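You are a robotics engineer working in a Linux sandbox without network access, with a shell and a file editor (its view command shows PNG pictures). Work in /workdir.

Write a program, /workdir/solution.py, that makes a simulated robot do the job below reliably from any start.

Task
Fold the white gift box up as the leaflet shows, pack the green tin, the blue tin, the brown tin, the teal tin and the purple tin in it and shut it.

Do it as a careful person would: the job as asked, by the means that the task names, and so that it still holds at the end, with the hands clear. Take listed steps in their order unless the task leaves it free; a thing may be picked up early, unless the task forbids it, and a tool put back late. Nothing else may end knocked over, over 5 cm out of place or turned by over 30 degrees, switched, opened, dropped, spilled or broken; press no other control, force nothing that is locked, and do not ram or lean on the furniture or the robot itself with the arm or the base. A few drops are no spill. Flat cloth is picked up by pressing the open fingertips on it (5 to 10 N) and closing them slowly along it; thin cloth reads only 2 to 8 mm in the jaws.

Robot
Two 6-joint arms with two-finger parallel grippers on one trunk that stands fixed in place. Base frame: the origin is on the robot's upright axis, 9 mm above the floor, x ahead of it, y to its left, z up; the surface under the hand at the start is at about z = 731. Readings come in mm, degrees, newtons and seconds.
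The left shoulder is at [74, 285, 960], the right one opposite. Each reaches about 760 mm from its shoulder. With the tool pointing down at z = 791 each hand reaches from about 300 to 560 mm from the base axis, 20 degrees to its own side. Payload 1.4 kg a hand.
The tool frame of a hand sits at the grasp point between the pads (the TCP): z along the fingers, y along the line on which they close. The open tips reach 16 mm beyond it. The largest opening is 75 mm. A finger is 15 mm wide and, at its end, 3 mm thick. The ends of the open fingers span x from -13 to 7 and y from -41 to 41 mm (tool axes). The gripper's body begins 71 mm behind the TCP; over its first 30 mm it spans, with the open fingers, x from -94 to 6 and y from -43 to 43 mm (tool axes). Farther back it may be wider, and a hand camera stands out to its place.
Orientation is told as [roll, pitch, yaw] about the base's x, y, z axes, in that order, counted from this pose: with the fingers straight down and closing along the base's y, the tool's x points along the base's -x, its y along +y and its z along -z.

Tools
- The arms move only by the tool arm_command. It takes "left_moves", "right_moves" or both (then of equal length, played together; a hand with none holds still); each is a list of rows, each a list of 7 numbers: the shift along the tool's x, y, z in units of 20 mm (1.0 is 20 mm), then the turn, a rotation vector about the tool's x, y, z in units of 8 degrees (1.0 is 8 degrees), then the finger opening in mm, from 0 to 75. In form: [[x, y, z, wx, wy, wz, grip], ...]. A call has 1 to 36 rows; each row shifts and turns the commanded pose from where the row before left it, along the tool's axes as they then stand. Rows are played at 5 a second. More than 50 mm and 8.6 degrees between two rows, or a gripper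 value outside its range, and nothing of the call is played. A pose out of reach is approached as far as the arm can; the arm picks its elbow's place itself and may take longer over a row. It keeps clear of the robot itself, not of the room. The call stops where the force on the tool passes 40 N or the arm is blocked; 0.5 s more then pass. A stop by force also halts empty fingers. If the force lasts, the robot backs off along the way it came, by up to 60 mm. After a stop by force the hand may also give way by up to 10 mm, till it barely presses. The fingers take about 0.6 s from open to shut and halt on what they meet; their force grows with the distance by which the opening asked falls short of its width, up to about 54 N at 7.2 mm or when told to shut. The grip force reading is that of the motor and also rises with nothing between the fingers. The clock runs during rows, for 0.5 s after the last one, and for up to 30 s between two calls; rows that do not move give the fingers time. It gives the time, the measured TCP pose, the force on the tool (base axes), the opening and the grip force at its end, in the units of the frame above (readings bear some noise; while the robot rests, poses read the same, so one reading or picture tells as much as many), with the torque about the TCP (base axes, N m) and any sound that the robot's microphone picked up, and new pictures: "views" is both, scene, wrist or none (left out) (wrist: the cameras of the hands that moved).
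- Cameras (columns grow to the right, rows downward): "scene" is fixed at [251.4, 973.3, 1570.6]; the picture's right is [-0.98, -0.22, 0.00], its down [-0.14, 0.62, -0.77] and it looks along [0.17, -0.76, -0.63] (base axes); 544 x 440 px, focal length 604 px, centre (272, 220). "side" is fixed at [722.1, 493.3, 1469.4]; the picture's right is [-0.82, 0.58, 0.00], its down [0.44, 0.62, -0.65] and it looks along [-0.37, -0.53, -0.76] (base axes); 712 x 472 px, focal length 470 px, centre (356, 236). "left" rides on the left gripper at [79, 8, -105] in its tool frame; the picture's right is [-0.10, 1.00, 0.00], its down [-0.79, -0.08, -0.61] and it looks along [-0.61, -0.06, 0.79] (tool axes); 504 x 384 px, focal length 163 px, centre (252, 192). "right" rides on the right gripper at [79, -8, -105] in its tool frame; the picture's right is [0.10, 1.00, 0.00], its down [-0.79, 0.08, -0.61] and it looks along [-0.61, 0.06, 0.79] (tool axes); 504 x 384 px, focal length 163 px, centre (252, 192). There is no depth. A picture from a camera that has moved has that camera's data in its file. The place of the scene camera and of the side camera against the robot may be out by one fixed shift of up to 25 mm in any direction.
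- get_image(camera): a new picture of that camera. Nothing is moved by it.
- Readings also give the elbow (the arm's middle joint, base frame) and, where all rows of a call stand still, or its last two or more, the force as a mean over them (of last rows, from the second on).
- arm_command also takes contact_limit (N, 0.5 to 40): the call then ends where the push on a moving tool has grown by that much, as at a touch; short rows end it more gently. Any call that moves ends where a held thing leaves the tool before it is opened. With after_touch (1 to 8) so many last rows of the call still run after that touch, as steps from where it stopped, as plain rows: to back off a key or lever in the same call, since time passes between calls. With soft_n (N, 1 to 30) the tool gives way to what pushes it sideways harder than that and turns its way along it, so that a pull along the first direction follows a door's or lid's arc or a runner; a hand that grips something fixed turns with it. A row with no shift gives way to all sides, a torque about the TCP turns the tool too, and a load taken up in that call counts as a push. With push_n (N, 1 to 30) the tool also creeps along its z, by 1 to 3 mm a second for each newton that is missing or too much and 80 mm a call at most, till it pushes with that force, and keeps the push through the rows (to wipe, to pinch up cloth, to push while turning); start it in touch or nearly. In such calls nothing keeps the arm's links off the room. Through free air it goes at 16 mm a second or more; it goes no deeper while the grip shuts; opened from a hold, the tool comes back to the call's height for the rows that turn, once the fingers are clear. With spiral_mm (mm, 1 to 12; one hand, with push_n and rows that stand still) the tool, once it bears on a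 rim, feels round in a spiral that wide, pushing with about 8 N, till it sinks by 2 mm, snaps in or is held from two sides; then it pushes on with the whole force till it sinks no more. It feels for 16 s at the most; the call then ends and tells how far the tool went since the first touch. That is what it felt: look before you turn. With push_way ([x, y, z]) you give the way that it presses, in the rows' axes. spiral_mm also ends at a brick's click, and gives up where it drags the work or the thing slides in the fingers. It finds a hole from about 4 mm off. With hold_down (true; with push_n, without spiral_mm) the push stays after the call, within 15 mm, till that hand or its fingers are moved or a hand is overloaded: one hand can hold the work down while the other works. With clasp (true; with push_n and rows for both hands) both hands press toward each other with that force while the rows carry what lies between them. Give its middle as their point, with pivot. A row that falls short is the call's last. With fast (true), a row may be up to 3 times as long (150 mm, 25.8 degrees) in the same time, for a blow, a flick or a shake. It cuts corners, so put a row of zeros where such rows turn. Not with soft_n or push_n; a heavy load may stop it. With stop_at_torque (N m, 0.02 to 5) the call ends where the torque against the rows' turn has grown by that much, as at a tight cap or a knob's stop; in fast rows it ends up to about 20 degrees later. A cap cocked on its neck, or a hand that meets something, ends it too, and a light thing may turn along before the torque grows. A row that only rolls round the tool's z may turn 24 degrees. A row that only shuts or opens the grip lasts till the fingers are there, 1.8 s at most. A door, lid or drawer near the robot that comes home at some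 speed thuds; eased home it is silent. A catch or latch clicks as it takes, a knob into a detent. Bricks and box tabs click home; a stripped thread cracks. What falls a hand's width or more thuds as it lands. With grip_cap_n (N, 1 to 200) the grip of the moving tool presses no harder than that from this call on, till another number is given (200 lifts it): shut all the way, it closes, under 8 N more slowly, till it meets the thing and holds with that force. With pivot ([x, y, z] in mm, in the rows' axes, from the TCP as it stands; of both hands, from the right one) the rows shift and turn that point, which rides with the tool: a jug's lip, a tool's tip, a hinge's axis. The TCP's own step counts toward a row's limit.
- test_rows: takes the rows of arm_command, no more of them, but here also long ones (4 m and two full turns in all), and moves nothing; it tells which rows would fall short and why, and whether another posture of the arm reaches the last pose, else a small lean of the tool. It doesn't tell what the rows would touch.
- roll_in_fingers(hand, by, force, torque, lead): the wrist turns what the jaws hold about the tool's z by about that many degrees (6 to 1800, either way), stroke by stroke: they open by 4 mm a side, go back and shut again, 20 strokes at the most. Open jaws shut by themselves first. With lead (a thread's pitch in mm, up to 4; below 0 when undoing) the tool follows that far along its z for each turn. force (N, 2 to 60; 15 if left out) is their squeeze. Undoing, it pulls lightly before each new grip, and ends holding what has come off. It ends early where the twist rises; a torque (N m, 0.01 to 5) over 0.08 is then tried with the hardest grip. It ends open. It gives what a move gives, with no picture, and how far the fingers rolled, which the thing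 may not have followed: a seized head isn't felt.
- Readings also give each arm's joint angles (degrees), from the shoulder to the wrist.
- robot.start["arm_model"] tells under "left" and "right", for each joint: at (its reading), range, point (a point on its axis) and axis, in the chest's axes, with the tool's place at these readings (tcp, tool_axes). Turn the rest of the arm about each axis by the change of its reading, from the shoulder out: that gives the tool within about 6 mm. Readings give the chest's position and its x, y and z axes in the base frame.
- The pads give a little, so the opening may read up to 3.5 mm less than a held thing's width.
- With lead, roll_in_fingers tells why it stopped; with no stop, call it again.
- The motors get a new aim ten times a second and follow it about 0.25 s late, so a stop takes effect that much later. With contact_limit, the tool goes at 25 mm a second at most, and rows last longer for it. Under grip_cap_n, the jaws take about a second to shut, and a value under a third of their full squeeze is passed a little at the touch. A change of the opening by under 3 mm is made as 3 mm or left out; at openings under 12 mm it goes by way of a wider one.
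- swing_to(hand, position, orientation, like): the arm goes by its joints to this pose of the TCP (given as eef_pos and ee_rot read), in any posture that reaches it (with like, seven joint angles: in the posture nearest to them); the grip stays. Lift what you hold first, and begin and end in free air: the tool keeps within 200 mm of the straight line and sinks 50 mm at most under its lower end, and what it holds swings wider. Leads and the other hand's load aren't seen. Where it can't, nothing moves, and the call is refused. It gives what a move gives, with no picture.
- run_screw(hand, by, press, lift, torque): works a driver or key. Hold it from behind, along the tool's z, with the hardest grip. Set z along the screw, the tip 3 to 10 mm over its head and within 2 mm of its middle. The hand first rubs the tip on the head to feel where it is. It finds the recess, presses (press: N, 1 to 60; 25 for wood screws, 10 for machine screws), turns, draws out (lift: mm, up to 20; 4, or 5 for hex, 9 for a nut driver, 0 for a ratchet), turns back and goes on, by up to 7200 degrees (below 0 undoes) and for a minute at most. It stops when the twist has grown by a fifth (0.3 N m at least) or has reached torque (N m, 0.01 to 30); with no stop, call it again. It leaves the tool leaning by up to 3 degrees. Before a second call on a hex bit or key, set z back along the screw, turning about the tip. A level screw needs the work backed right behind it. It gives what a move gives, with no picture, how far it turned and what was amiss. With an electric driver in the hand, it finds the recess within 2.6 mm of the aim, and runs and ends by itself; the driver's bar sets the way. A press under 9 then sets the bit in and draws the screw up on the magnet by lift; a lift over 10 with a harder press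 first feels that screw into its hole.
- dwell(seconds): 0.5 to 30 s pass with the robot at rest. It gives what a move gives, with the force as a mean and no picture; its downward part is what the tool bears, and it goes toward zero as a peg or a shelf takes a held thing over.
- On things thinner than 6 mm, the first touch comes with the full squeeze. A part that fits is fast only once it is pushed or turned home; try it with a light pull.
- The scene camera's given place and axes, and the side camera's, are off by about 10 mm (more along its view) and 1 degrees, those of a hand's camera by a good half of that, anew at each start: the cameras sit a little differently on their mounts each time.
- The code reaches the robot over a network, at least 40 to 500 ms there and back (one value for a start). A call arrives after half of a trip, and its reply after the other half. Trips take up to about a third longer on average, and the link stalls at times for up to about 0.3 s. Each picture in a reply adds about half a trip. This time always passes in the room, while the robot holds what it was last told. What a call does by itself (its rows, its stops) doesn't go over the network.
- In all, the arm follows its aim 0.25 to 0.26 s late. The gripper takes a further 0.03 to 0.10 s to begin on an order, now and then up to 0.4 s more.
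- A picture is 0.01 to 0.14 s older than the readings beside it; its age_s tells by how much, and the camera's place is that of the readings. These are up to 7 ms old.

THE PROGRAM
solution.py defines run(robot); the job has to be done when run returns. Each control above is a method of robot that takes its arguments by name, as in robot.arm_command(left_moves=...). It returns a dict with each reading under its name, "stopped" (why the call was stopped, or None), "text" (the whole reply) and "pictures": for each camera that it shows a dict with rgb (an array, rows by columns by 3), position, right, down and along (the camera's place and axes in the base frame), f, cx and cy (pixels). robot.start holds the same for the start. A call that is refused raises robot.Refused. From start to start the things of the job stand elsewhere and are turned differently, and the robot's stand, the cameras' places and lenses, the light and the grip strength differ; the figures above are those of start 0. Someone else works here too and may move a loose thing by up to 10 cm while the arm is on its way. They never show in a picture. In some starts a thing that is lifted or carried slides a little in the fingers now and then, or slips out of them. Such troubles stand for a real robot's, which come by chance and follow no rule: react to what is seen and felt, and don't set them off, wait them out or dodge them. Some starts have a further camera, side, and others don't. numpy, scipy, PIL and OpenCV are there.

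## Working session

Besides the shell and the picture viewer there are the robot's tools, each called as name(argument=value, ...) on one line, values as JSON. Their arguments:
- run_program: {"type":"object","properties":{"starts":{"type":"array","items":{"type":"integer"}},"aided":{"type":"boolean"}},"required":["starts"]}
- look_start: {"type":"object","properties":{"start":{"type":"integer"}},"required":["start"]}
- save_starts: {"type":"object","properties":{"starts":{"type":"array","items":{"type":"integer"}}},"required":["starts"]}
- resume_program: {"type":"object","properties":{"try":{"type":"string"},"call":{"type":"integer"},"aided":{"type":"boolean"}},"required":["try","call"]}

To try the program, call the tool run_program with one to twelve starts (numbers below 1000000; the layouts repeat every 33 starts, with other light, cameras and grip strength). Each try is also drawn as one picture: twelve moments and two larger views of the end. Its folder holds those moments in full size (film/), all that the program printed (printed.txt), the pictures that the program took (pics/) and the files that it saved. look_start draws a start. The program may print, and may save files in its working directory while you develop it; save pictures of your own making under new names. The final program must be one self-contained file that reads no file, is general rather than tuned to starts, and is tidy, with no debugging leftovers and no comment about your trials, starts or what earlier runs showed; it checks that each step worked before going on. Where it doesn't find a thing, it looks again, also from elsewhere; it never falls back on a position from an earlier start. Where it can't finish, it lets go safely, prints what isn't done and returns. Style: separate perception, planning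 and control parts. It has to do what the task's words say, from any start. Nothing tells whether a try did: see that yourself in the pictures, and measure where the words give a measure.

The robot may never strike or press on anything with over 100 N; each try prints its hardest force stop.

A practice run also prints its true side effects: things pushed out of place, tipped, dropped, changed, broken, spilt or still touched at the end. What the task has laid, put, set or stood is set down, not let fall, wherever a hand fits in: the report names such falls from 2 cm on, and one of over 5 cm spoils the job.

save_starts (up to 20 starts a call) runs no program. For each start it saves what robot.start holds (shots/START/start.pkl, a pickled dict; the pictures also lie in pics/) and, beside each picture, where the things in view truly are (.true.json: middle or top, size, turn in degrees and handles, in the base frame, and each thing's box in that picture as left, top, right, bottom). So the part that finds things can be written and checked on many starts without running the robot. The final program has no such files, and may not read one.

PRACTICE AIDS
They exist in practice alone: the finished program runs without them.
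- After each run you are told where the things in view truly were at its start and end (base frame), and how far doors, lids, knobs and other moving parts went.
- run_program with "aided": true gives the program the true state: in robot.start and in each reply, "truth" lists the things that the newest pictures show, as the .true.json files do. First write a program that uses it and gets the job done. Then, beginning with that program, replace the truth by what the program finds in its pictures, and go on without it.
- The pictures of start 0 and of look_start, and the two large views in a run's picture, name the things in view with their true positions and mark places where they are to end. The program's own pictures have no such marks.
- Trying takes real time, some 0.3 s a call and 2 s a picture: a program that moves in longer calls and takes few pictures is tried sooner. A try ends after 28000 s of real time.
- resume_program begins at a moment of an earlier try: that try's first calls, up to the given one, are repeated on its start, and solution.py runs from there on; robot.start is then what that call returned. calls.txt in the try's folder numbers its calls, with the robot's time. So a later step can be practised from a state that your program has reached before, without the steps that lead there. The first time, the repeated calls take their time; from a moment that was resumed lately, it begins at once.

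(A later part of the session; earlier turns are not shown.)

```bash
cd /workdir && cat src/g_job.py && cat exp/harness.py
```

```text
class Job:
    """Makes the strokes one after another and checks what each has done."""

    ATTEMPTS, ZEALS = 4, (1, 1.15, 1, 0.85, 1.3, 1.1, 1)
    LOOKOUTS = (None, 0), ("right", -200), ("left", 0), ("right", 0), ("right", -340), ("left", 190)

    def __init__(self, robot):
        self.rig, self.cameras = Rig(robot), list(robot.start["pictures"])
        self.eyes = [vec(*picture["position"]) for name, picture in robot.start["pictures"].items() if name not in HANDS]
        self.estimator = self.rig.estimator
        self.scene, self.steps = Scene(self.estimator), folding_steps()
        self.engaged, self.tried, self.setbacks, self.doing = [], [], {}, "looking for the box"

    def run(self):
        self.survey()
        for step in self.steps[:-1]:
            self.fold(step)
        self.pack()
        self.check(self.steps[-1])
        self.fold(self.steps[-1])

    # Looking

    def planner(self):
        return Planner(self.scene)

    def views(self):
        return [self.rig.view(camera) for camera in self.cameras]

    def glance(self, hand):
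        """A picture from a hand's camera. If the box doesn't fit it, all cameras look for the box."""
        view = self.rig.view(hand)
        if self.scene.other_places([view]) or self.scene.follow_box(view) < POOR_FIT:
            if not self.scene.find_box([self.rig.view(camera) for camera in self.cameras if camera != hand] + [view]):
                raise Trouble("the box isn't where it should be")
        return view

    def look(self, without=(), missing=()):
        """Find the box, but for what hangs on some creases, and the tins with all cameras: from where
        the hands wait and, while the box or one of the missing tins isn't seen, from other places."""
        found = []
        for hand, along in self.LOOKOUTS:
            if hand:
                self.attempt(partial(self.rest, other_hand(hand)),
                             partial(self.look_over, hand, apply(self.estimator.box(), (-40, along, 0))))
            views = self.views()
            if self.scene.find_box(views, without):
                found = views
                self.scene.follow_tins(views)
                if all(colour in {**self.scene.loose, **self.scene.packed} for colour in missing):
                    break
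        if not found:
            raise Trouble("the box is nowhere to be seen")
        return found

    def survey(self):
        for facing in (0, 35, -35):
            if facing:
                self.rig.play({hand: [Aim(tool_at(apply(self.rig.tool(hand), TIPS), attitude(facing, 15), TIPS), OPEN)]
                               for hand in HANDS[:1]})
            views = self.views()
            if self.scene.find_blank(views):
                break
        else:
            raise Trouble("the box is nowhere to be seen")
        self.scene.survey(views)
        for along in ((190, -200), (40, -340)):
            for hand, offset in zip(HANDS, along):
                self.look_over(hand, apply(self.estimator.box(), offset * EY))
            self.scene.survey([self.rig.view(hand) for hand in HANDS])
        self.rest(*HANDS)
        self.scene.survey(self.views())

    def look_over(self, hand, point):
        """Bring a hand's camera to where it sees across the bench past a point."""
        across, planner = self.scene.bench.frame[:3, 0], self.planner()
        spots = [point + (x, y, height) for height, x, y in product((210, 290), (-30, 30, -90), (0, -70, 70, -140))]
        self.go_to(planner.best(lookouts(planner, point + 190 * across, spots), [hand], self.others()))

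    def check(self, step):
        """Read off the pictures which angles a step has left."""
        self.scene.read_angles(self.look(step.scans[0][0]), step.scans)

    # Moving

    def others(self):
        planner = self.planner()
        return {other_hand(hand): planner.spheres(hand, self.rig.commanded[hand], self.rig.tool(hand)) for hand in HANDS}

    def go_to(self, choice):
        hand, aim = choice.hand, choice.hover.aim(choice.attitude).placed(self.estimator.box())
        now = self.rig.aim[hand]
        if steps_between(now.tool, aim.tool, 20, 6) > 1:
            way = self.planner().way(hand, now.tool, aim.tool, max(aim.gap, now.gap), self.others()[hand])
            self.rig.play({hand: [Aim(tool, aim.gap) for tool in way[2::3]] + [aim]})

    def rest(self, *hands):
        for hand in hands:
            self.go_to(resting_place(self.planner(), hand, self.eyes, self.others()))

    def make_way(self, choice):
        """Have the other hand wait clear of a stroke."""
        planner, idle = self.planner(), other_hand(choice.hand)
        taken = np.vstack([self.others()[idle], *planner.spheres(choice.hand, planner.commands(choice.hand, choice.tools), choice.tools)])
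        self.go_to(resting_place(planner, idle, self.eyes, {idle: taken}))

    def approach(self, choice):
        """Go to where a stroke begins and make sure that the box is still where it was planned for."""
        before = self.estimator.box()
        self.go_to(choice)
        view = self.glance(choice.hand)
        if steps_between(before, self.estimator.box(), 25, 8) > 1:
            raise Trouble("the box has moved")
        return view

    def follow(self, choice, helper=None, partner=None, holding=False):
        """Lead a hand through its marks. A helper braces against its push; a partner moves along with it."""
        rig, paths = self.rig, {}
        movers, braced = [choice] + [partner] * bool(partner), helper and rig.aim[helper.hand]
        self.engaged += movers
        self.tried = [(mover.hand, mover.tools[0]) for mover in movers]
        for marks in zip(*[[mover.hover] + mover.marks for mover in movers]):
            for mover, mark in zip(movers, marks):
                paths.setdefault(mover.hand, []).append(mark.aim(mover.attitude).placed(self.estimator.box()))
            mark, aim = marks[0], paths[choice.hand][-1]
            if helper:
                box, force = self.estimator.box(), mark.support * braced.force - (1 - mark.support / 2) * aim.force * (1, 1, 0)
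                paths.setdefault(helper.hand, []).append(
                    Aim(box @ mark.carry @ inverse(box) @ braced.tool, braced.gap, force, shut=braced.shut))
            if mark.then:
                rig.play(paths, holding)
                paths = {}
            if mark.then == "settle":
                rig.settle(choice.hand)
            elif mark.then == "feel":
                for mover, mark in zip(movers, marks):
                    self.feel(mover, mark)
            elif mark.then == "arrived":
                print("     miss", rig.miss(choice.hand) @ self.estimator.box()[:3, :3])  # DEV
                if rig.miss(choice.hand) @ unit(aim.force) > 12:
                    raise Trouble("something is in the way")
            elif mark.then == "borne":
                print("     miss", rig.miss(choice.hand) @ self.estimator.box()[:3, :3])  # DEV
                if np.abs(rig.miss(choice.hand) @ self.estimator.box()[:3, 1:3]).max() > 6:
                    raise Trouble("the fingertips don't rest where they should")
            elif mark.then == "alone":
                self.let_go(helper)
                helper = None
            elif mark.then == "gripped":
                if rig.gap(choice.hand) < aim.opening() + 0.8:
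                    raise Trouble("there is nothing between the fingers")
            elif mark.then:
                rig.wait(mark.then)
        if paths:
            rig.play(paths)

    def feel(self, choice, mark):
        """Correct the height by fingertips that bear on the bench, going lower if they don't yet."""
        for _ in range(2):
            if self.estimator.feel(choice.hand, self.rig.joints(choice.hand), mark.spot, mark.point[2]) > -3:
                return
            self.rig.play({choice.hand: [mark.aim(choice.attitude).placed(self.estimator.box())]})

    def unload(self, hand):
        """Take the load off a hand where it is."""
        aim = self.rig.aim[hand]
        if aim.force.any():
            idle = Aim(self.rig.tool(hand), aim.gap, shut=aim.shut)
            self.rig.play({hand: [aim.toward(idle, share) for share in (0.4, 0.8, 1)]})

    def let_go(self, choice):
        """Free a hand from what it touches. A tin in its fingers is set down first."""
        hand, rig, box = choice.hand, self.rig, self.estimator.box()
        self.engaged = [other for other in self.engaged if other is not choice]
        self.unload(hand)
        aim, tool = rig.aim[hand], rig.tool(hand)
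        gripping = rig.gap(hand) > aim.opening() + 0.8
        if gripping and hasattr(choice, "goal"):
            tool[2, 3] = box[2, 3] + TIN_HEIGHT - 2
        gap = min(OPEN, rig.gap(hand) + 16) if gripping or 0 < aim.gap < 15 else aim.gap
        away = box[:3, :3] @ choice.away if choice.away else -70 * tool[:3, 2]
        rig.play({hand: [Aim(tool, aim.gap, shut=aim.shut, stride=8), Aim(tool, gap, stride=8), Aim(pose(None, away) @ tool, gap, stride=15)]})

    def clear_hands(self, *first):
        """Free both hands and bring them to rest. A hand that is hindered tries again once the other has gone."""
        engaged = self.engaged[::-1]
        hands = dict.fromkeys([*first, *(choice.hand for choice in engaged), *HANDS])
        moves = ([partial(self.unload, choice.hand) for choice in engaged] + [partial(self.let_go, choice) for choice in engaged]
                 + [partial(self.rest, hand) for hand in hands])
        for _ in range(2):
            moves = [move for move in moves if not self.attempt(move)]

    def attempt(self, *actions):
        """Whether these actions go through, one after another."""
        try:
            for action in actions:
                action()
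        except Trouble as trouble:
            print(f"{self.doing}: {trouble}")
            return False
        return True

    def perform(self, choice, **how):
        self.follow(choice, **how)
        self.engaged = [other for other in self.engaged if other is how.get("helper")]

    # Folding

    def fold(self, step):
        """Try a step till it holds, each time in another way and with another push."""
        for zeal in self.ZEALS[:2] if step.optional else self.ZEALS:
            for earlier in () if self.done(step) else step.needs:
                self.fold(earlier)
            if self.done(step):
                return
            self.doing, self.scene.setbacks = step.label, self.setbacks.setdefault(step, [])
            self.attempt(partial(self.make_room, step), partial(self.make_strokes, step, zeal))
            self.estimator.expect_shift(4, 2)
            self.clear_hands()
            self.check(step)
            if not self.done(step):
                self.setbacks[step] += self.tried
                step.strokes, step.otherwise = step.otherwise, step.strokes
        if not (self.done(step) or step.optional):
            raise Trouble("the fold doesn't hold")

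    def done(self, step):
        return step.done(self.estimator.angles(), self.rig.clicks)

    def make_strokes(self, step, zeal):
        choice, helper, _ = plan_step(self.planner(), step)
        if hasattr(choice, "y"):
            choice.marks = choice.script(helper.y - choice.y)
        choice.marks = [mark.but(force=mark.force * (zeal, zeal, 1)) for mark in choice.marks]
        self.make_way(helper or choice)
        if helper:
            self.approach(helper)
            self.follow(helper)
            self.expect(helper.bends, 6)
        self.approach(choice)
        self.perform(choice, helper=helper)
        self.expect(step.leaves, 6)
        step.silent_turns -= 1
        self.unload(other_hand(choice.hand))
        self.rest(choice.hand)

    def expect(self, angles, spread):
        for name, angle in angles.items():
            self.estimator.expect_angle(name, angle, spread)

    def has_room(self, steps):
        """Whether the first of these steps can be made here, and with it those that work on the same part."""
        together = {raise_front: 3, bend_rim: 2, loosen_lid: 2}.get(steps[0].strokes, 1)
        angles = accumulate([step.leaves for step in steps], lambda bent, more: {**bent, **more}, initial=self.estimator.angles())
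        return all(step_cost(Planner(self.scene, angles=bent), step) < FAIR for step, bent in zip(steps[:together], angles))

    def make_room(self, step):
        """Where a step is hard to make, move the box, and first the tins that are in its way.
        The box trails the soft arms, so each further move aims farther beyond the goal."""
        alike = [later for later in self.steps[self.steps.index(step):] if later.suits == step.suits]
        if self.has_room(alike):
            return
        goal, colours, swept = better_place(self.scene, alike)
        for colour in colours:
            self.move_tin(colour, lambda: tin_parking(self.scene, colour, swept, self.scene.loose[colour]))
        for moves in range(4):
            near = steps_between(self.estimator.box(), goal, 9, 3)
            if near == 1 or moves and near < 4 and self.has_room(alike):
                return
            choice, partner, _ = box_move(self.planner(), blend(self.estimator.box(), goal, 1 + 0.8 * moves / near))
            self.make_way(choice)
            for mover in filter(None, (choice, partner)):
                self.approach(mover)
            self.perform(choice, partner=partner)
            self.estimator.expect_shift(10, 4, goal)
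            self.clear_hands(choice.hand)
            self.look()

    # Packing

    def move_tin(self, colour, plan):
        """Make a planned stroke on a tin once the hand's camera has seen it where the plan has it,
        and see where the stroke has left it."""
        scene = self.scene
        for _ in range(self.ATTEMPTS):
            choice, expected = plan(), scene.loose[colour]
            self.make_way(choice)
            if not scene.sight_tin([self.approach(choice)], colour, expected + square_grid(5, 130)):
                break
            if colour in scene.packed:
                return
            if np.linalg.norm(scene.loose[colour] - expected) < 15:
                choice.marks = choice.script(apply(inverse(self.estimator.box()), scene.loose[colour]))
                self.perform(choice, holding=True)
                goal = apply(self.estimator.box(), choice.goal)
                scene.note_tin(colour, goal)
                if scene.sight_tin([self.glance(choice.hand)], colour, goal + square_grid(5, 130)):
                    return
                break
        raise Trouble(f"the {colour} tin isn't where it should be")

    def pack(self):
        scene, failures = self.scene, dict.fromkeys(TIN_HUES, 0)
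        for _ in range(len(TIN_HUES) * self.ATTEMPTS):
            if len(scene.packed) == len(TIN_HUES):
                return self.clear_hands()
            front = apply(self.estimator.box(), (-40, -150, 0))
            colour = min((name for name in TIN_HUES if name not in scene.packed),
                         key=lambda name: 150 * failures[name] + np.linalg.norm(scene.loose.get(name, front) - front))
            self.doing, scene.setbacks = f"packing the {colour} tin", self.setbacks.setdefault(colour, [])
            if colour not in scene.loose or not self.attempt(partial(self.move_tin, colour, partial(tin_packing, scene, colour))):
                failures[colour] += 1
                scene.setbacks += self.tried
                self.clear_hands()
                scene.note_tin(colour, None)
                self.look(missing=[colour])
        raise Trouble("it can't be got into the box")


def run(robot):
    job = Job(robot)
    try:
        job.run()
    except (Trouble, robot.Refused) as trouble:
        print(f"Not done from {job.doing} on: {trouble}")
        with suppress(robot.Refused):
            job.clear_hands()


import time,pickle,traceback,copy
RESUME=None;UNTIL=99;AID=False;STEPS=0;CHECKS=999
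np.set_printoptions(suppress=True,precision=1,linewidth=200)
TN={'left side':'side-','right side':'side+','left front ear':'front ear-','right front ear':'front ear+','left back ear':'back ear-','right back ear':'back ear+','front wall':'front','wall top':'rim','inner wall':'inner','back wall':'back','lid':'lid','left lid wing':'wing-','right lid wing':'wing+','lid flap':'flap'}
def f0(v): return '['+' '.join(f'{x:.0f}' for x in v)+']'
def fpr(c):
    e=Rotation.from_matrix(c.marks[-1].swing@c.attitude@np.diag([-1.,1,-1])).as_euler('ZXY',degrees=True)
    return f'{c.hand[0]}{f0(c.marks[0].point[:2])}({e[0]:.0f},{-e[2]:.0f},{e[1]:.0f})'+''.join(f' {k}={v:.0f}' for k,v in c.least.items() if v<1)
class Spy:
    def __init__(s,robot):
        s.r=robot;s.start=robot.start;s.Refused=robot.Refused;s.n=0;s.calls=[];s.ang={};s.tins=[];s.place=None;s.take(robot.start)
    def take(s,r):
        if r.get('truth'): s.tins=[t['centre'] for t in r['truth'] if t['name']=='tin']
        for t in r.get('truth',[]):
            if t['name']=='white gift box': s.place=vec(*t['centre'][:2],t['foot_top_z'][0],t['yaw']);s.tilt=t['tilt']
            elif 'now' in t and t['name'][15:] in TN: s.ang[TN[t['name'][15:]]]=t['now']
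    def __getattr__(s,k):
        def f(**kw):
            if k=='test_rows':
                r=s.r.test_rows(**kw);s.n+=1;s.tr=r['text'];'heard' in s.tr and print('   !! test_rows',s.n,s.tr[-80:]);return r
            r=getattr(s.r,k)(**kw);s.n+=1;s.take(r);s.calls.append((s.n,k,kw,{a:b for a,b in r.items() if a!='pictures'}))
            extra=[l for l in r['text'].split('\n') if not l.startswith(('stops so','left_','right_','time_s','chest','left joints allow','right joints allow','taken','head pan')) and 'so far' not in l]
            if extra: print('   !!',s.n,[e.replace('hand out of reach, approached as far as the arm can','OOR')[:110] for e in extra])
            return r
        return f
class Stop(Exception): pass
def pack_view(v): return dict(name=v.name,png=cv2.imencode('.png',v.rgb)[1],pic={k:x for k,x in v.picture.items() if k!='rgb'},joints=v.joints,gaps=v.gaps,**v.dev)
_vi=View.__init__
def _vinit(s,name,picture,*a): _vi(s,name,picture,*a);s.picture=picture
View.__init__=_vinit
def pick_ck(st):
    cks=[pickle.load(open('/workdir/runs/%s/%s.ck'%r,'rb')) for r in (RESUME if isinstance(RESUME,list) else [RESUME])]
    return min(cks,key=lambda c:abs(c['rig']['reply']['time_s']-st['time_s'])/20+sum(np.abs(np.subtract(c['rig']['reply'][k],st[k])).sum() for k in ('left_eef_pos','right_eef_pos')))
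CH=36;_send=Rig._send
def _chunked(s,orders):
    for i in range(0,len(orders),CH):
        rest=_send(s,orders[i:i+CH])
        if CH<36:
            h=TRACED[0];E=s.estimator;B=E.box();sp=s.robot
            T=inverse(B)@s.tool(h);ch={k:v for k,v in sp.ang.items() if abs(v-SHOWN.get(k,0))>.6};SHOWN.update(ch)
            print('      ',sp.n,*[apply(T,finger_spot(d,s.gap(h),6)).round(1) for d in (-1,1)],'F'+f0(-s.force(h)@B[:3,:3]),*[f'{k}={v:.0f}' for k,v in ch.items()])
        if rest: return rest+orders[i+CH:]
    return []
Rig._send=_chunked
BOTH=0;FS='';FINE=0;TRACED=[0];SHOWN={}
class DevJob(Job):
    def __init__(s,robot):
        s.spy=Spy(robot);s.ck=ck=RESUME and pick_ck(robot.start);s.shots=[];s.checks=[]
        if ck: s.spy.start=ck['start'];vars(s.spy).update(ck['spy'])
        super().__init__(s.spy);E=s.estimator;view=s.rig.view;s.at=ck['at'] if ck else -1
        def spied(camera):
            v=view(camera);v.dev=dict(n=s.spy.n,ang=dict(s.spy.ang),place=s.spy.place,tins=s.spy.tins,state=E.state.copy(),cov=E.covariance.astype('f4'),loose=dict(s.scene.loose),packed=dict(s.scene.packed),doing=s.doing,k=len(s.shots));s.shots.append(pack_view(v));return v
        s.rig.view=spied
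        if ck:
            E.state,E.covariance=ck['E'];vars(s.rig).update(ck['rig']);s.rig.aim={h:Aim(**a) for h,a in ck['aim'].items()}
            B=s.scene.bench=Bench.__new__(Bench);B.frame=ck['frame'];B.distances=ck['dist'].astype('f4');s.scene.loose,s.scene.packed=ck['tins'];vars(s).update(ck.get('job',{}))
    def save(s,at):
        if at>UNTIL or STEPS and at>=s.at+STEPS: raise Stop
        E=s.estimator;B=s.scene.bench
        pickle.dump(dict(at=at,start=dict(s.spy.start),spy={k:getattr(s.spy,k) for k in ('n','ang','place','tins')},E=(E.state,E.covariance),aim={h:vars(a) for h,a in s.rig.aim.items()},
            rig={k:v for k,v in vars(s.rig).items() if k not in ('robot','arms','estimator','aim','view')},frame=B.frame,dist=np.minimum(B.distances,255).round().astype('u1'),tins=(s.scene.loose,s.scene.packed),job={k:getattr(s,k) for k in ('locked',) if hasattr(s,k)}),open(f'{at}.ck','wb'))
    def report(s,tag,names=()):
        E=s.estimator;a=E.angles();t=s.spy.ang
        print(f'  {tag} #{s.spy.n} box{f0(E.part("place"))}'+(f' err{f0(E.part("place")-s.spy.place)}' if s.spy.place is not None else ''),*[f'{k}={a[k]:.0f}/{t.get(k,np.nan):.0f}' for k in a if k in names or abs(a[k]-t.get(k,a[k]))>7])
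    def tins(s):
        T=np.array(s.spy.tins).reshape(-1,3);print('  tins',*[f'{c[:2]}{f0(p[:2])}'+(f'e{np.linalg.norm((T-p)[:,:2],axis=1).min():.0f}' if len(T) else '') for c,p in s.scene.loose.items()])
    def survey(s):
        if not s.ck: super().survey();s.report('survey');s.tins()
    def fold(s,step):
        if s.deep: return super().fold(step)
        at=s.steps.index(step);at+=at==len(s.steps)-1
        if at>=s.at: s.save(at);print(f'{at} {step.label} #{s.spy.n}');s.deep=1;super().fold(step);s.deep=0
    deep=0
    def pack(s):
        at=len(s.steps)-1
        if at>=s.at: s.save(at);print(f'{at} pack #{s.spy.n}');s.tins();super().pack()
    def check(s,step,*a):
        r=super().check(step,*a);s.report('check',step.leaves)
        for k,v in s.spy.ang.items():
            if AID and abs(s.estimator.angles()[k]-v)>(4 if k in step.leaves else 12): s.estimator.expect_angle(k,v,3)
        s.checks.append(1)
        if len(s.checks)>=CHECKS: raise Stop
        return r
    def follow(s,c,*a,**k):
        global CH
        n=s.spy.n;FEEL.clear();TRACED[0]=c.hand;CH=FINE if FINE and ('helper' in k or BOTH) and re.search(FS,s.doing) else 36
        try: super().follow(c,*a,**k)
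        finally: CH=36;print('   ',fpr(c),f'#{n}',f0(c.goal) if hasattr(c,'goal') else '',*FEEL)
    def move_tin(s,c,plan):
        super().move_tin(c,plan);T=np.array(s.spy.tins).reshape(-1,3);p=dict(zip({**s.scene.loose,**s.scene.packed},s.scene.tins()))[c]
        print('    ',c,'packed'*(c in s.scene.packed),f0(apply(inverse(s.estimator.box()),p)),f'e{np.linalg.norm((T-p)[:,:2],axis=1).min():.0f}' if len(T) else '')
    def make_room(s,step):
        b=s.estimator.box();super().make_room(step)
        if not np.allclose(b,s.estimator.box()): s.report('moved')
_fe=Estimator.feel
def _feel(s,*a):
    m=_fe(s,*a);FEEL.append(f'{m:.1f}');return m
FEEL=[];Estimator.feel=_feel
_bp=better_place
def better_place(*a):
    r=_bp(*a);print('  goal',f0([*r[0][:2,3],azimuth(r[0][:3,0])]),r[1]);return r
_run=run
def run(robot):
    global Job
    jobs=[];t=time.time();c=time.process_time()
    def Job(r): jobs.append(DevJob(r));return jobs[0]
    try: _run(robot)
    except Stop: pass
    except Exception: print(traceback.format_exc()[-900:])
    j=jobs[0];import resource;print(f'END {time.time()-t:.0f}s {resource.getrusage(0).ru_maxrss//1024}M cpu {time.process_time()-c:.0f}s calls {j.spy.n} views {len(j.shots)}',vars(j.spy).get('tr','')[:50])
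    pickle.dump(j.spy.calls,open('calls.pkl','wb'));pickle.dump((dict(j.spy.start),j.shots),open('views.pkl','wb'));print(' '*3100+'.')
```

```bash
cd /workdir && cat src/e_strokes.py
```

```text
# Strokes. Each function gives the options for the working hand and, where the box has to be
# held, for the other one. Card keeps only two thirds of a bend, so folds are overbent and held.

SET_TIME, SIDE_PUSH, SIDE_PLACES, HEM_LEAN = 10, 6.5, (-60, -30, 0, 30, 60), 42
OPPOSITE = {"side+": "side-", "side-": "side+"}


def press_marks(point, spot, gap, force, clear_of=({},)):
    """Come down on a point and bear on it while the creases take these angles."""
    down = Mark(point, spot, gap, stride=5)
    return ([down.but(point=down.point + 18 * EZ, stride=15), down]
            + ending([down.but(force=-load * EZ) for load in (3, 6)], "feel" if point[2] == CARD else None)
            + [down.but(force=-load * EZ) for load in np.linspace(6, force, 4)[1:]]
            + [down.but(force=-force * EZ, angles=angles) for angles in clear_of])


def holds(points, gap, force, touching, clear_of=({},), facings=range(-120, 141, 20), cost=lambda x, y: 0.0):
    """Ways to pin a flat panel to the bench with the fingertips."""
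    poses = attitudes(facings, (0, 20, 34, 42), (0,) if gap else (-25, -12, 0, 12, 25),
                      lambda _, pitch, roll: (np.hypot(pitch, 1.3 * roll) / 45) ** 4 + pitch / 300)
    return [Option(press_marks((x, y, CARD), (5 if gap else 2, 0, FINGER_END), gap, force, clear_of), poses, touching,
                   cost(x, y), y=y, away=(0, 0, 72)) for x, y in points]


def tray_holds(force, clear_of=({},), cost=lambda x, y: 0.0):
    return holds(product((-45, 0, 45), (-45, -20, 10, 35)), 0, force, ["floor"], clear_of, range(-90, 121, 30), cost)


def out_of_line(choice, helper):
    return (abs(choice.y - helper.y) / 80) ** 3


def pad_options(script, axis, **details):
    """Strokes for the pad of the outer finger, with the jaws lying across a crease."""
    options = []
    for way in (1, -1):
        poses = attitudes(azimuth(way * axis) + vec(0, -9, 9), (0, 15, 30, 42), [-6 * way],
                          lambda facing, pitch, _: (pitch / 80) ** 2 + abs(facing - azimuth(way * axis)) / 15)
        side = np.sign(poses[0][0][:, 1] @ np.cross(EZ, axis))
        options.append(Option(script(side), poses, script=partial(script, side), **details))
    return options


def landing(at):
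    """Come down beside an edge and feel for the bench; `at` gives the mark for a height and a downward force."""
    return ([at(12, 0).but(stride=15, then="settle"), at(5, 0), at(0, 0), at(0, 3), at(0, 6).but(then="feel"), at(0, 3)])


def edge_lift(pivot, axis, length, push, top, side, skew=0.0):
    """Press a pad against an edge that lies flat and raise it by friction, which leaves a crease
    bent a little: enough for a finger to get under its panel afterwards."""
    def at(radius, angle, inward=0.0, upward=0.0, above=0.0):
        out, up = turn(axis, angle) @ np.cross(EZ, axis), turn(axis, angle) @ EZ
        return Mark(pivot + radius * out + above * EZ, finger_spot(side, 70, 6), 70,
                    inward * (skew / 245 * EY - out) + upward * up)

    angles = np.r_[1, np.linspace(3, top, int(length * np.radians(top) / 12) + 4)]
    return (landing(lambda above, down: at(length + 14, 0, 0, -down, above))
            + [at(length + 6, 0, 1, -3), at(length, 0, push / 2, -3)]
            + [at(length, 0, push, -down) for down in (3, 3, 3, 2.5, 2, 1.5, 1, 0.5, 0, 0)]
            + ending([at(length, angle, push, 200 / length * min(1, angle / 12)) for angle in angles], 2 * SET_TIME)
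            + [at(length, angle, 0.7 * push) for angle in angles[:1:-2]]
            + [at(length + 14, 3), at(length + 14, 3, above=60)])


def side_mark(name, y, side, skew, angle, force=0.0, out=0.0, above=0.0, down=0.0):
    """The outer finger's pad against a side wall."""
    panel = PANELS[name]
    outward = np.cross(EZ, panel.axis)
    lap, gap = np.interp(angle, (30, 80), (9, 13)), np.interp(angle, (30, 90), (65, 25))
    edge = turn(panel.axis, angle) @ ((43.5 - lap * (angle >= 90)) * outward - 1.5 * EZ) - lap * (angle < 90) * EZ
    point = np.maximum(panel.hinge + y * EY + edge, (-1e3, -1e3, 0)) + out * outward + above * EZ
    way = turn(panel.axis, np.interp(angle, (75, 105, 145), (75, 125, 149))) @ EZ
    return Mark(point, finger_spot(side, gap, 6), gap, angles={name: angle},
                force=force * (way + skew / 200 * EY) - down * EZ)


def pinch_lift(name, y, *_):
    """Pinch a side wall that stands and lift the floor by it about the opposite crease."""
    panel = PANELS[name]

    def at(tilt, gap=CARD, above=0.0):
        foot = panel.hinge * (-1, 1, 1) + turn(panel.axis, tilt) @ (panel.hinge * (2, 0, 0))
        return Mark(foot + (0, y, 24 + above), (4, 0, FINGER_END), gap, min(1, tilt / 12) * turn(panel.axis, tilt) @ EZ,
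                    shut=gap == CARD, angles={name: 84})

    tilts = np.linspace(0, 50, 9)
    return ([at(0, 60).but(then="settle")] + [at(0, gap) for gap in (40, 25, 15, 8)] + ending([at(0)] * 3, "gripped")
            + ending([at(tilt) for tilt in tilts], SET_TIME) + [at(tilt) for tilt in tilts[::-1]]
            + [at(0, 70)] * 2 + [at(0, 70, 50)])


def loosen_side(name, angles):
    """Pin a side wall and tilt the rest of the blank up about its crease."""
    panel, opposite = PANELS[name], OPPOSITE[name]
    options = [option for y in SIDE_PLACES for option in pad_options(
        partial(pinch_lift, opposite, y) if angles[opposite] > 40 else
        partial(edge_lift, vec(panel.hinge[0], y, 0), -panel.axis, 226.5, 8.5, 32), -panel.axis, y=y)]
    return options, holds([(np.sign(panel.hinge[0]) * 110, y) for y in SIDE_PLACES], 20, 20, PANELS,
                          facings=(-120, -90, -60, -30, 30, 60, 90, 120), cost=lambda x, y: (y / 150) ** 2), out_of_line


def raise_side(name, angles):
    """Sweep a side wall in over the floor as far as it goes. One that has been bent before yields more easily at first."""
    first, goal = angles[name], 145

    def push(angle):
        share = np.interp(first, (20, 50), (1, 0.3)) + (angle - first) / (0.5 * first + 13)
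        return SIDE_PUSH * min(1, share) + 1.5 * (angle > 125)

    def script(y, side, skew=0.0):
        at = partial(side_mark, name, y, side, skew)
        down = 1.5 * (at(first).point[2] < 2)
        return (landing(partial(at, first, 0, 14))[:6 if down else 3]
                + [at(first, push(first) * share, down=down) for share in (0.15, 0.5, 1)]
                + ending([at(angle, push(angle)) for angle in np.linspace(first, goal, 13)[1:]], 2 * SET_TIME)
                + [at(*row) for row in np.linspace((goal, SIDE_PUSH), (110, 0), 6)]
                + [at(100, above=above) for above in (10, 25, 50)])

    options = [option for y in SIDE_PLACES for option in pad_options(partial(script, y), PANELS[name].axis, y=y)]
    low = angles[OPPOSITE[name]] < 30
    points = product(-np.sign(PANELS[name].hinge[0]) * (vec(78) if low else vec(62, 48)), SIDE_PLACES)
    return options, holds(points, 20, 20, ["floor"] + [OPPOSITE[name]] * int(low), [{name: 90}],
                          (-120, -90, -60, -40, 40, 60, 90, 120)), out_of_line


def fold_ear(name, angles, goal=135):
    """Push an ear round with the shut fingertips."""
    panel, first = PANELS[name], max(angles[name], 0)
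    across, along = np.sign(panel.hinge[:2])

    def at(angle, force=0.0, out=0.0, above=0.0):
        frame = panel_frames({**angles, name: angle})[name]
        point, face = apply(frame, panel.hinge + 39 * np.cross(EZ, panel.axis) - 1.5 * EZ), frame[:3, 2]
        point[2] = np.interp(angle, (20, 70), (10, 20)) + above
        return Mark(point - out * face, TIPS, 0, force * face, angles={name: angle}, against=face)

    marks = ([at(first, out=12).but(stride=15)] + ending([at(angle, 1) for angle in np.linspace(first, goal, 12)], 8)
             + [at(angle) for angle in np.linspace(goal, 65, 6)] + [at(65, above=55)])
    turns, costs = attitudes(along * np.arange(15, 136, 15), (15, 0, -15, -30),
                             cost=lambda facing, pitch, _: (pitch / 50) ** 2 + ((abs(facing) - 90) / 100) ** 2)
    poses = np.concatenate([turn(EY, across * lean) @ turns for lean in (0, 15)]), np.r_[costs + 0.3, costs]
    return [Option(marks, poses)], holds(product((-40, 0), (-160, -115, 0, 115, 160)), 60, 16,
                                         ["floor", "front", "rim", "inner", "back", "lid"],
                                         cost=lambda x, y: abs(y + 115 * along) / 600 + abs(x) / 400)


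def wall_grips(angles):
    """Ways to pinch a side wall, best the one that leans more, stand it upright and bear on the floor.
    The wall's end then stops the front wall."""
    def script(name, y):
        panel, first = PANELS[name], angles[name]

        def at(angle, gap=CARD, down=0.0, above=0.0):
            swing = turn(panel.axis, angle - 90)
            return Mark(panel.hinge + swing @ (0, y, CARD / 2 + above), (4, 0, FINGER_END), gap, -down * EZ, swing=swing,
                        shut=gap == CARD, angles={name: angle}, stride=20)

        return ([at(first, 45, 0, 14).but(then="settle"), at(first, 28, 0, 9), at(first, 15, 0, 4), at(first, 8)]
                + ending([at(first, 8, 3), at(first, 8, 3), at(first, CARD, 3), at(first, CARD, 3)], "gripped")
                + [at(89, CARD, down) for down in (3, 8, 13, 18)])

    poses = attitudes((-90, 90), (0, 15, 30, 42))
    return [Option(script(name, y), poses, ["floor", name], np.clip((angles[name] - angles[opposite] - 2) / 4, 0, 1.2), hover=85,
                   bends={name: 89}, x=PANELS[name].hinge[0]) for name, opposite in OPPOSITE.items() for y in (0, 25, 45, 60)]


def hem_options(script, angles):
    """Strokes with the jaws lying across the front wall, each on the side that the other hand grips."""
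    options = [Option(script(x, side), attitudes([facing], (0, 10, 20, 32), cost=lambda _, pitch, __: (pitch / 60) ** 2),
                      hover=90, x=x) for x in (-50, -20, 20, 50) for facing, side in ((0, -1), (180, 1))]
    return options, wall_grips(angles), lambda choice, helper: (abs(choice.x - helper.x) / 85) ** 10


def raise_front(angles):
    """While the other hand tilts the box, get the outer finger under the front wall and sweep it up against the ears.
    Then push again near the free edge, which starts the crease of the wall's top."""
    def script(x, side):
        def at(front, force=0.0, out=0.0, tilted=0.0, support=1.0, lap=27, rim=0):
            bent = dict(front=front, rim=max(rim, angles["rim"]), inner=angles["inner"] + 9 * bool(rim))
            pad = turn(EX, -max(sum(bent.values()), 90 - HEM_LEAN))
            tilt = about((-np.sign(x) * HALF_WIDTH, 0, 0), -x * EY, tilted * np.degrees(25 / (HALF_WIDTH + abs(x))))
            return Mark(apply(panel_frames(bent)["inner"], (x, -187, 0)) + lap * pad[:, 1] - out * EY, finger_spot(side, OPEN, 4),
                        OPEN, force * pad[:, 2], swing=turn(EX, HEM_LEAN), angles=bent, carry=tilt, support=support, stride=12)

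        first, second = angles["front"], max(angles["front"], 16)
        tilted = (second - first) / 16
        marks = [at(second, 0, 36, 0, 0).but(then="settle"), at(first, 0, 34, tilted, 0).but(then=1)]
        marks += [at(first + share * (second - first), 2.5 * share * tilted, 0, tilted * (1 - share), 0) for share in np.linspace(0, 1, 5)]
        marks += [at(second, 2.5 * tilted, support=support) for support in (0.2, 0.5, 1)]
        marks += [at(front, 3) for front in np.linspace(second, 90, 8)[1:]]
        marks += [at(70, 1.5), at(50), at(50, out=10), at(50, out=10, lap=9).but(then="settle")]
        marks += [at(front, force, lap=9) for front, force in np.linspace((52, 0), (90, 2.5), 5)]
        marks += ending([at(90, 5.5, lap=9, rim=rim) for rim in np.linspace(12, 58, 6)], SET_TIME)
        return marks + [at(front, force, out, lap=9, rim=rim) for front, force, out, rim in
                        ((85, 2.5, 0, 45), (68, 1, 0, 35), (52, 0, 0, 25), (52, 0, 20, 25))]

    return hem_options(script, angles)


def bend_rim(angles):
    """Pinch the inner wall, lean it in and lay the front wall down under it. That bends the wall's top
    well past square, without which it would spring the tabs out of their slots."""
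    first, rest = vec(angles["front"], angles["rim"], angles["inner"]), vec(33, 70, 2)

    def at(front, rim, inner, inward=0.0, down=0.0, gap=CARD, out=0.0):
        now = dict(front=front, rim=rim, inner=inner)
        return Mark(apply(panel_frames(now)["inner"], (0, -168, CARD / 2)), (4, 0, FINGER_END + out), gap, (0, inward, -down),
                    swing=turn(EX, 90 - front - rim - inner), torque=-0.012 * down * EX, angles=now, shut=gap == CARD, stride=12)

    leaning, laid, raised = vec(65, max(first[1] + 18, 50), 8, 0, 5), vec(0, 120, 10, 1, 9), vec(55, 72, 2, 2, -2)
    marks = ([at(*first, gap=50, out=35), at(*first, gap=50).but(then="settle")] + [at(*first, gap=gap) for gap in (30, 15, 8)]
             + ending([at(*first)] * 2, "gripped") + [at(*row) for row in np.linspace([*first, 0, 0], leaning, 6)]
             + ending([at(*row) for row in np.linspace(leaning, laid, 10)], SET_TIME)
             + [at(*row) for row in np.linspace(laid, raised, 8)] + [at(*rest), at(*rest, gap=30), at(*rest, gap=30, out=55)])
    return ([Option(marks, attitudes((0, 180), (0, 10, 20, 32), cost=lambda _, pitch, __: (pitch / 60) ** 2))],
            holds([(0, y) for y in (45, 60, 115, 160)], 40, 16, ["floor", "back", "lid"]))


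def roll_front(angles):
    """Stand the front wall against a side wall's end with the outer fingertip, and roll the inner wall over the ears
    with the other one. Then clasp the two walls with the inner fingertip leading, which brings the tabs over their slots."""
    def script(x, side):
        def at(gap, lean, push, down=0.0, height=33, front=90, out=0.0):
            top = apply(panel_frames(dict(front=front))["front"], PANELS["rim"].hinge + x * EX)
            pad = turn(EX, -max(front, 90 - HEM_LEAN))
            return Mark(top + (WALL - height) * pad[:, 1] - out * EY, finger_spot(side, gap, 4), gap, push * pad[:, 2] - down * EZ,
                        swing=turn(EX, lean), angles=dict(front=front) if lean > 30 else dict(front=90, rim=90, inner=90), stride=8)

        first = min(angles["front"], 70)
        rolling = [at(OPEN, HEM_LEAN, 0, front=first, out=35).but(stride=20, then="settle")]
        rolling += [at(OPEN, HEM_LEAN, 5.5 * share, front=first + share * (90 - first)) for share in np.linspace(0, 1, 7)]
        rolling += ending([at(OPEN, HEM_LEAN, 7)] * 2, 1)
        rolling += [at(54, HEM_LEAN, 7), at(54, 40, 6, 3, 29), at(54, 40, 4, 6, 21), at(54, 40, 2, 8, 12).but(then=1)]
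        rolling += [at(gap, lean, 2, 9, 11).but(stride=4) for gap, lean in ((49, 33), (43, 26), (35, 19))]
        rolling += [at(27, 12, 1, 7, 11).but(stride=4, then="arrived"), at(24, 4, 0, 3, 11)]
        marks = rolling if angles["front"] < 82 else [at(50, -10, 0, 0, 55, out=12).but(then="settle"), at(50, -10, 0, 0, 11, out=20)]
        marks += [at(gap, -10, 0, 1, 11, out=6).but(stride=4) for gap in (22, 18, 14, 9, 9)]
        marks += ending([at(9, -10, 0, down, 10, out=6) for down in np.linspace(3, 15, 5)], SET_TIME)
        marks += [at(9, -10, 0, down, 10, out=6) for down in (10, 5)]
        return marks + [at(24, -6, 0, 3, 11, out=7).but(stride=4), at(60, 0, 0, 0, 11, out=25), at(60, 0, 0, 0, 100, out=25).but(stride=20)]

    return hem_options(script, angles)


def press_rim(_):
    """Press the top of the front wall down, with the fingertips lying across it, till the tabs click into the floor."""
    turns, costs = attitudes((-120, -105, -90, -75, -60, 60, 75, 90, 105, 120), [0], cost=lambda facing, *_: cos(facing) ** 2)
    poses = np.concatenate([turn(EY, -lean) @ turns for lean in (0, 12, 24)]), np.r_[costs, costs + 0.3, costs + 0.9]

    def script(x):
        def at(height, force=0.0):
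            return Mark((x, -91.5, height), TIPS, 0, force * vec(0, 0.04, -1), stride=4 if height < 50 else 20)

        return ([at(62).but(then="settle")] + ending([at(47, force) for force in (0, 2, 4, 6, 8, 10)], "borne")
                + ending([at(47, force) for force in np.arange(12, 30.1, 1.5)], 3) + [at(47, force) for force in (24, 18, 12, 6, 0)] + [at(100)])

    return [Option(script(x), poses, hover=90) for x in (-50, 0, 50)],


def loosen_lid(_):
    script = partial(edge_lift, vec(0, HALF_DEPTH, 0), EX, 261.5, 3.5, 38)
    return pad_options(script, EX), tray_holds(25, cost=lambda x, y: ((y - 40) / 120) ** 2 + (x / 120) ** 2)


def raise_back(angles):
    """Scoop the flap up, pinch it and pull the back wall upright by the lid."""
    b0, l0 = angles["back"], angles["lid"]

    def script(x, side):
        def at(back, lid, gap, pull=0.0, lean=45.0, lap=28, aside=0):
            edge = apply(panel_frames(dict(back=back, lid=lid))["lid"], (x, 358, 0))
            chord = unit(edge - (x, HALF_DEPTH, 0))
            return Mark(edge, finger_spot(side, gap - 2 * aside, 2, FINGER_END - lap), gap,
                        pull * chord + (not aside) * np.cross(EX, chord), swing=turn(EX, -lean),
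                        angles=dict(back=back, lid=lid), shut=gap == CARD, stride=15)

        b1, l1 = max(13, b0), max(32, l0)
        lean = 90 - b1 - l1
        marks = [at(b0, l0, 60, 0, lean, -35, 22), at(b0, l0, 60, 0, lean, aside=8)]
        marks += [at(*row, 0, lean) for row in (*np.linspace((b0, l0, 60), (b1, l1, 40), 4),
                                                *np.linspace((b1, l1, 30), (b1, l1, 4), 4))]
        marks += ending([at(b1, l1, CARD, 0, lean)] * 2, "gripped")
        pulled = [(b1 + 1, 31, 2), (b1 + 3, 30, 3)] + [(back, 28, 4) for back in np.linspace(b1 + 7, 92, 14)]
        marks += ending([at(back, lid, CARD, pull, 90 - lid - back * 8 / 9) for back, lid, pull in pulled], SET_TIME)
        marks += [at(back, lid, CARD, 0, 90 - back - lid) for back, lid in np.linspace((85, 28), (45, 21), 7)]
        return marks + [at(45, 21, 30, 0, 24, lap, 13) for lap in (28, -25)]

    options = [Option(script(x, side), attitudes([facing], (0, 15, 25, 32, 40)), cost=abs(x) / 100)
               for x in (-35, 0, 35) for facing, side in ((0, 1), (180, -1))]
    return options, tray_holds(28, [dict(back=90, lid=33)], lambda x, y: ((y - 40) / 80) ** 2)


def twist_marks(name, angles, point, first, goal, rise, torque, way_in, ignoring=None):
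    """Pinch a panel of the lid and turn it about its crease, while the lid comes up by `rise` degrees."""
    def at(angle, risen=0.0, gap=CARD, out=0.0, lag=0.0, twisting=0.0):
        bent = {"back": angles["back"] + 0.4 * risen, "lid": angles["lid"] + 0.6 * risen, name: angle - lag}
        axes = panel_frames({**bent, name: angle})[name][:3, :3]
        return Mark(apply(panel_frames(bent)[name], point), (0, 0, FINGER_END + out), gap, swing=axes, shut=gap == CARD,
                    angles={**bent, **(ignoring or {})}, torque=twisting * axes @ PANELS[name].axis, stride=12)

    ahead, rest = first - angles[name], 0.6 * goal
    return ([at(first, gap=60, out=way_in, lag=ahead), at(first, gap=60, lag=ahead).but(then="settle")]
            + [at(first, gap=CARD + 45 * share, lag=ahead * share) for share in np.linspace(1, 0.1, 6)]
            + ending([at(first)] * 2, "gripped")
            + ending([at(*row, twisting=torque) for row in np.linspace((first, 0), (goal, rise), 20)], SET_TIME)
            + [at(*row) for row in np.linspace((goal, rise), (rest, 0), 8)]
            + [at(rest, gap=24), at(rest, gap=24, out=way_in + 5)])


def pinch_attitudes(ways_in, inward, cost):
    """Hands that come along these ways in a panel's plane with their cameras toward `inward`."""
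    turns = [np.column_stack([x, np.cross(z, x), z]) for z in ways_in for x in (np.cross(EZ, z), np.cross(z, EZ))
             if x @ inward > -0.6]
    return np.array(turns), np.array([cost(axes[:, 2]) for axes in turns])


def fold_wing(name, angles, goal=158):
    outward = np.cross(EZ, PANELS[name].axis)
    poses = pinch_attitudes([-cos(slant) * EY - sin(slant) * outward for slant in range(10, 41, 5)], -outward,
                            lambda z: (z @ outward + 0.47) ** 2 * 5)
    point = (WING_HINGE + 25) * outward + vec(0, LID_HINGE + 150, CARD / 2)
    return [Option(twist_marks(name, angles, point, angles[name] + ahead, goal, rise, 0.2, 75, {"flap": -40}), poses,
                   cost=ahead / 100 + 0.2 * (rise == 0)) for ahead in (0, 25, 50) for rise in (0, 15, 30)], tray_holds(15)


def fold_flap(angles, goal=135):
    options = []
    for end, ahead, rise in product((-1, 0, 1), (0, 20, 40, 55), (-5, -18)):
        slants = range(10, 61, 10) if end else range(50, 131, 10)
        poses = pinch_attitudes([-cos(slant) * (end or 1) * EX - sin(slant) * EY for slant in slants], -EY, lambda z: 0)
        point = vec(48 * end, FLAP_HINGE + (18 if end else 12), CARD / 2)
        options.append(Option(twist_marks("flap", angles, point, angles["flap"] + ahead, goal, rise, 0.1, 45), poses,
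                              cost=ahead / 100 + 0.6 * abs(end)))
    return options, tray_holds(15)


def push_lid(angles):
    """Push the lid over from behind, ending with one finger on the back wall and one on the lid."""
    def at(back, lid, along, force, gap=0, out=0):
        frame = panel_frames(dict(back=back, lid=lid))["lid"]
        return Mark(apply(frame, (0, LID_HINGE + along, -out)), (-1, -gap / 2 - 1, FINGER_END), gap, force * frame[:3, 2],
                    swing=turn(EX, np.interp(back + lid, (45, 90), (-25, 0))), angles=dict(back=back, lid=lid), stride=12)

    slack = np.clip(angles["lid"] - 18, 0, 30)
    rows = [(42, 20 + slack, 150, 0.3), (60, 26 + slack, 150, 0.5), (72, 30 + slack, 100, 1, 30), (82, 32 + slack, 60, 1.5, 50),
            (90, 42 + slack / 2, 42, 2, 50), (90, 55 + slack / 5, 40, 3, 50)]
    rows = [row for row in rows[:-1] if row[0] + row[1] > angles["back"] + angles["lid"]] + rows[-1:]
    first = at(angles["back"], angles["lid"], rows[0][2], 0, *rows[0][4:], out=22)
    poses = attitudes((-12, 0, 12), (0, 15, 30), [-50], lambda facing, pitch, _: abs(facing) / 30 + (pitch / 80) ** 2)
    return [Option([first] + [at(*row) for row in rows], poses, away=(0, 45, 25), bends=at(*rows[-1]).angles)]


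def tuck_flap():
    """Bring the lid down with one finger while the other one pushes the flap in behind the front wall,
    then press the lid's front edge home."""
    def at(lid, gap, lean, inward=0.0, down=1.2, then=None):
        bent = dict(back=90, lid=lid)
        frame = panel_frames(bent)["lid"]
        return Mark(apply(frame, (0, FLAP_HINGE - np.interp(lid, (35, 45), (20, 27)), 0)), finger_spot(1, gap, -1), gap,
                    frame[:3, :3] @ (0, -inward, down), swing=turn(EX, lean), angles=bent, stride=10,
                    support=lid < 70, then=then)

    marks = [at(35, OPEN, 0, 0, 0, "settle"), at(45, OPEN, 0, 0, 0), at(55, OPEN, 5), at(62, OPEN, 12, then="arrived"),
             at(72, 60, 22, then="arrived")]
    marks += ending([at(72, gap, 22, inward) for gap, inward in np.linspace((46, 0), (27, 3), 7)], 1)
    marks += [at(76, 27, 26, 3), at(81.5, 27, 31, 3, 2, "arrived"), at(83, 36, 15, 0, 2), at(84, 60, 0, 0, 2),
              at(86, 60, -4, 0, 2, "alone")]
    marks += ending([at(91, 60, -4, 0, force) for force in (2, 4, 6, 8, 10, 12)], SET_TIME)
    marks += [at(90, 60, -4, 0, force) for force in (8, 4, 0)] + [at(lid, OPEN, -4, 0, 0) for lid in (80, 65, 50, 35)]
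    return [Option(marks, attitudes([0], (0, 15, 30), cost=lambda _, pitch, __: (pitch / 40) ** 2), hover=235)]


def shut_lid(angles):
    return tuck_flap(), push_lid(angles)


def slide_marks(point, gap, force, slide):
    marks = press_marks(point, (4, 0, FINGER_END), gap, force)
    drag = 0.28 * force * unit(apply(slide, point) - point)

    def at(share, load, above=0):
        return marks[-1].but(force=load, stride=12, carry=blend(np.eye(4), slide, share), point=point + above * EZ)

    return (marks + [at(share, drag - force * EZ) for share in np.linspace(0, 1, 14)]
            + [at(1, -force * share * EZ) for share in (1, 0.5, 0)] + [at(1, 0 * EZ, 60)])


def slide_blank(slide, places, gap, force):
    """Bear on the flat blank at one of these places along it, and slide it."""
    poses = attitudes(range(-60, 91, 15), (0, 20, 35, 46), cost=lambda _, pitch, __: (pitch / 50) ** 2)
    flat = ["floor", "front", "rim", "inner", "back", "lid"]
    return [Option(slide_marks(vec(x, y, CARD), gap, force, slide), poses, flat, abs(x) / 150)
            for x, y in product((-45, 0, 45), places)]


def carry_tray(slide):
    """Take the tray by a wall and move it."""
    def script(x, y, thickness):
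        def at(height, gap, share=0.0, shut=False):
            return Mark((x, y, height), (0, 0, FINGER_END), gap, shut=shut, carry=blend(np.eye(4), slide, share), stride=20)

        return ([at(18, 40).but(then="settle"), at(18, thickness)] + ending([at(18, thickness, 0, True)] * 2, "gripped")
                + [at(21, thickness, share, True) for share in np.linspace(0, 1, 12)]
                + [at(18, thickness, 1, True)] * 2 + [at(18, 40, 1), at(95, 40, 1)])

    walls = [(x, -93, 10, (0, 180), 0.3) for x in (-30, 0, 30)]
    walls += [(side * HALF_WIDTH, y, CARD, (90, -90), 0) for side in (1, -1) for y in (-40, 0)]
    return [Option(script(x, y, thickness), attitudes(facings, (0, 15, 30, 42)), cost=cost, hover=90)
            for x, y, thickness, facings, cost in walls]


def carry_tin(start, goal, over_wall):
    """Take a tin from one place of its foot to another, keeping it level and low."""
    def script(turned, start):
        def at(share, height, gap, stride=30):
            return Mark(start + share * (goal - start) + (16 + height) * EZ, (-2, 0, 8), gap,
                        swing=turn(EZ, share * turned), stride=stride)

        def height(share):
            near = np.abs(start + share * (goal - start))[:2].max() < HALF_DEPTH + 110
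            return WALL + 28 if near and over_wall else TIN_HEIGHT + 18

        return ([at(0, 28, OPEN).but(then="settle"), at(0, 0, OPEN, 12), at(0, 0, 54, 12)]
                + ending([at(0, 0, 44)] * 3, "gripped")
                + ending([at(share, height(share), 44) for share in np.linspace(0, 1, 13)] + [at(1, 32, 44)], "settle")
                + ending([at(1, 8, 44, 12), at(1, -1, 44, 4)], "gripped") + [at(1, 0, 60)] * 2 + [at(1, 75, 60, 20)])

    poses = attitudes(range(-120, 121, 15), (-15, 0, 15, 30, 42))
    return [Option(script(turned, start), poses, ["floor"], abs(turned) / 200, hover=90, goal=goal,
                   script=partial(script, turned)) for turned in (0, -40, 40, -80, 80)]


def drag_tin(start, shift, cost):
    """Reach over a tin with the shut fingers and draw it along by its far rim."""
    def script(lean, beyond, start):
        def at(along, height, stride=10):
            return Mark(start + (along - TIN_RADIUS) * unit(shift) + height * EZ, (-3, 0, FINGER_END), 0, stride=stride)

        end = np.linalg.norm(shift) - 6 - lean / 5
        return [at(-beyond, 42).but(then="settle"), at(-beyond, 20, 5), at(4 - beyond, 12, 3), at(end, 12), at(end - 8, 16),
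                at(end - 8, 75, 20)]

    return [Option(script(lean, beyond, start),
                   attitudes([azimuth(shift) + 90 * side], (0, -12, 12), [side * lean], lambda _, pitch, __: abs(pitch) / 30),
                   ["floor"], cost + (lean / 62) ** 4 + (15 - beyond) / 6, goal=start + shift, script=partial(script, lean, beyond))
            for lean, beyond, side in product((0, 20, 40, 50, 56, 62), (15, 9, 3, -5), (1, -1)) if beyond > 5 or lean > 50]
```

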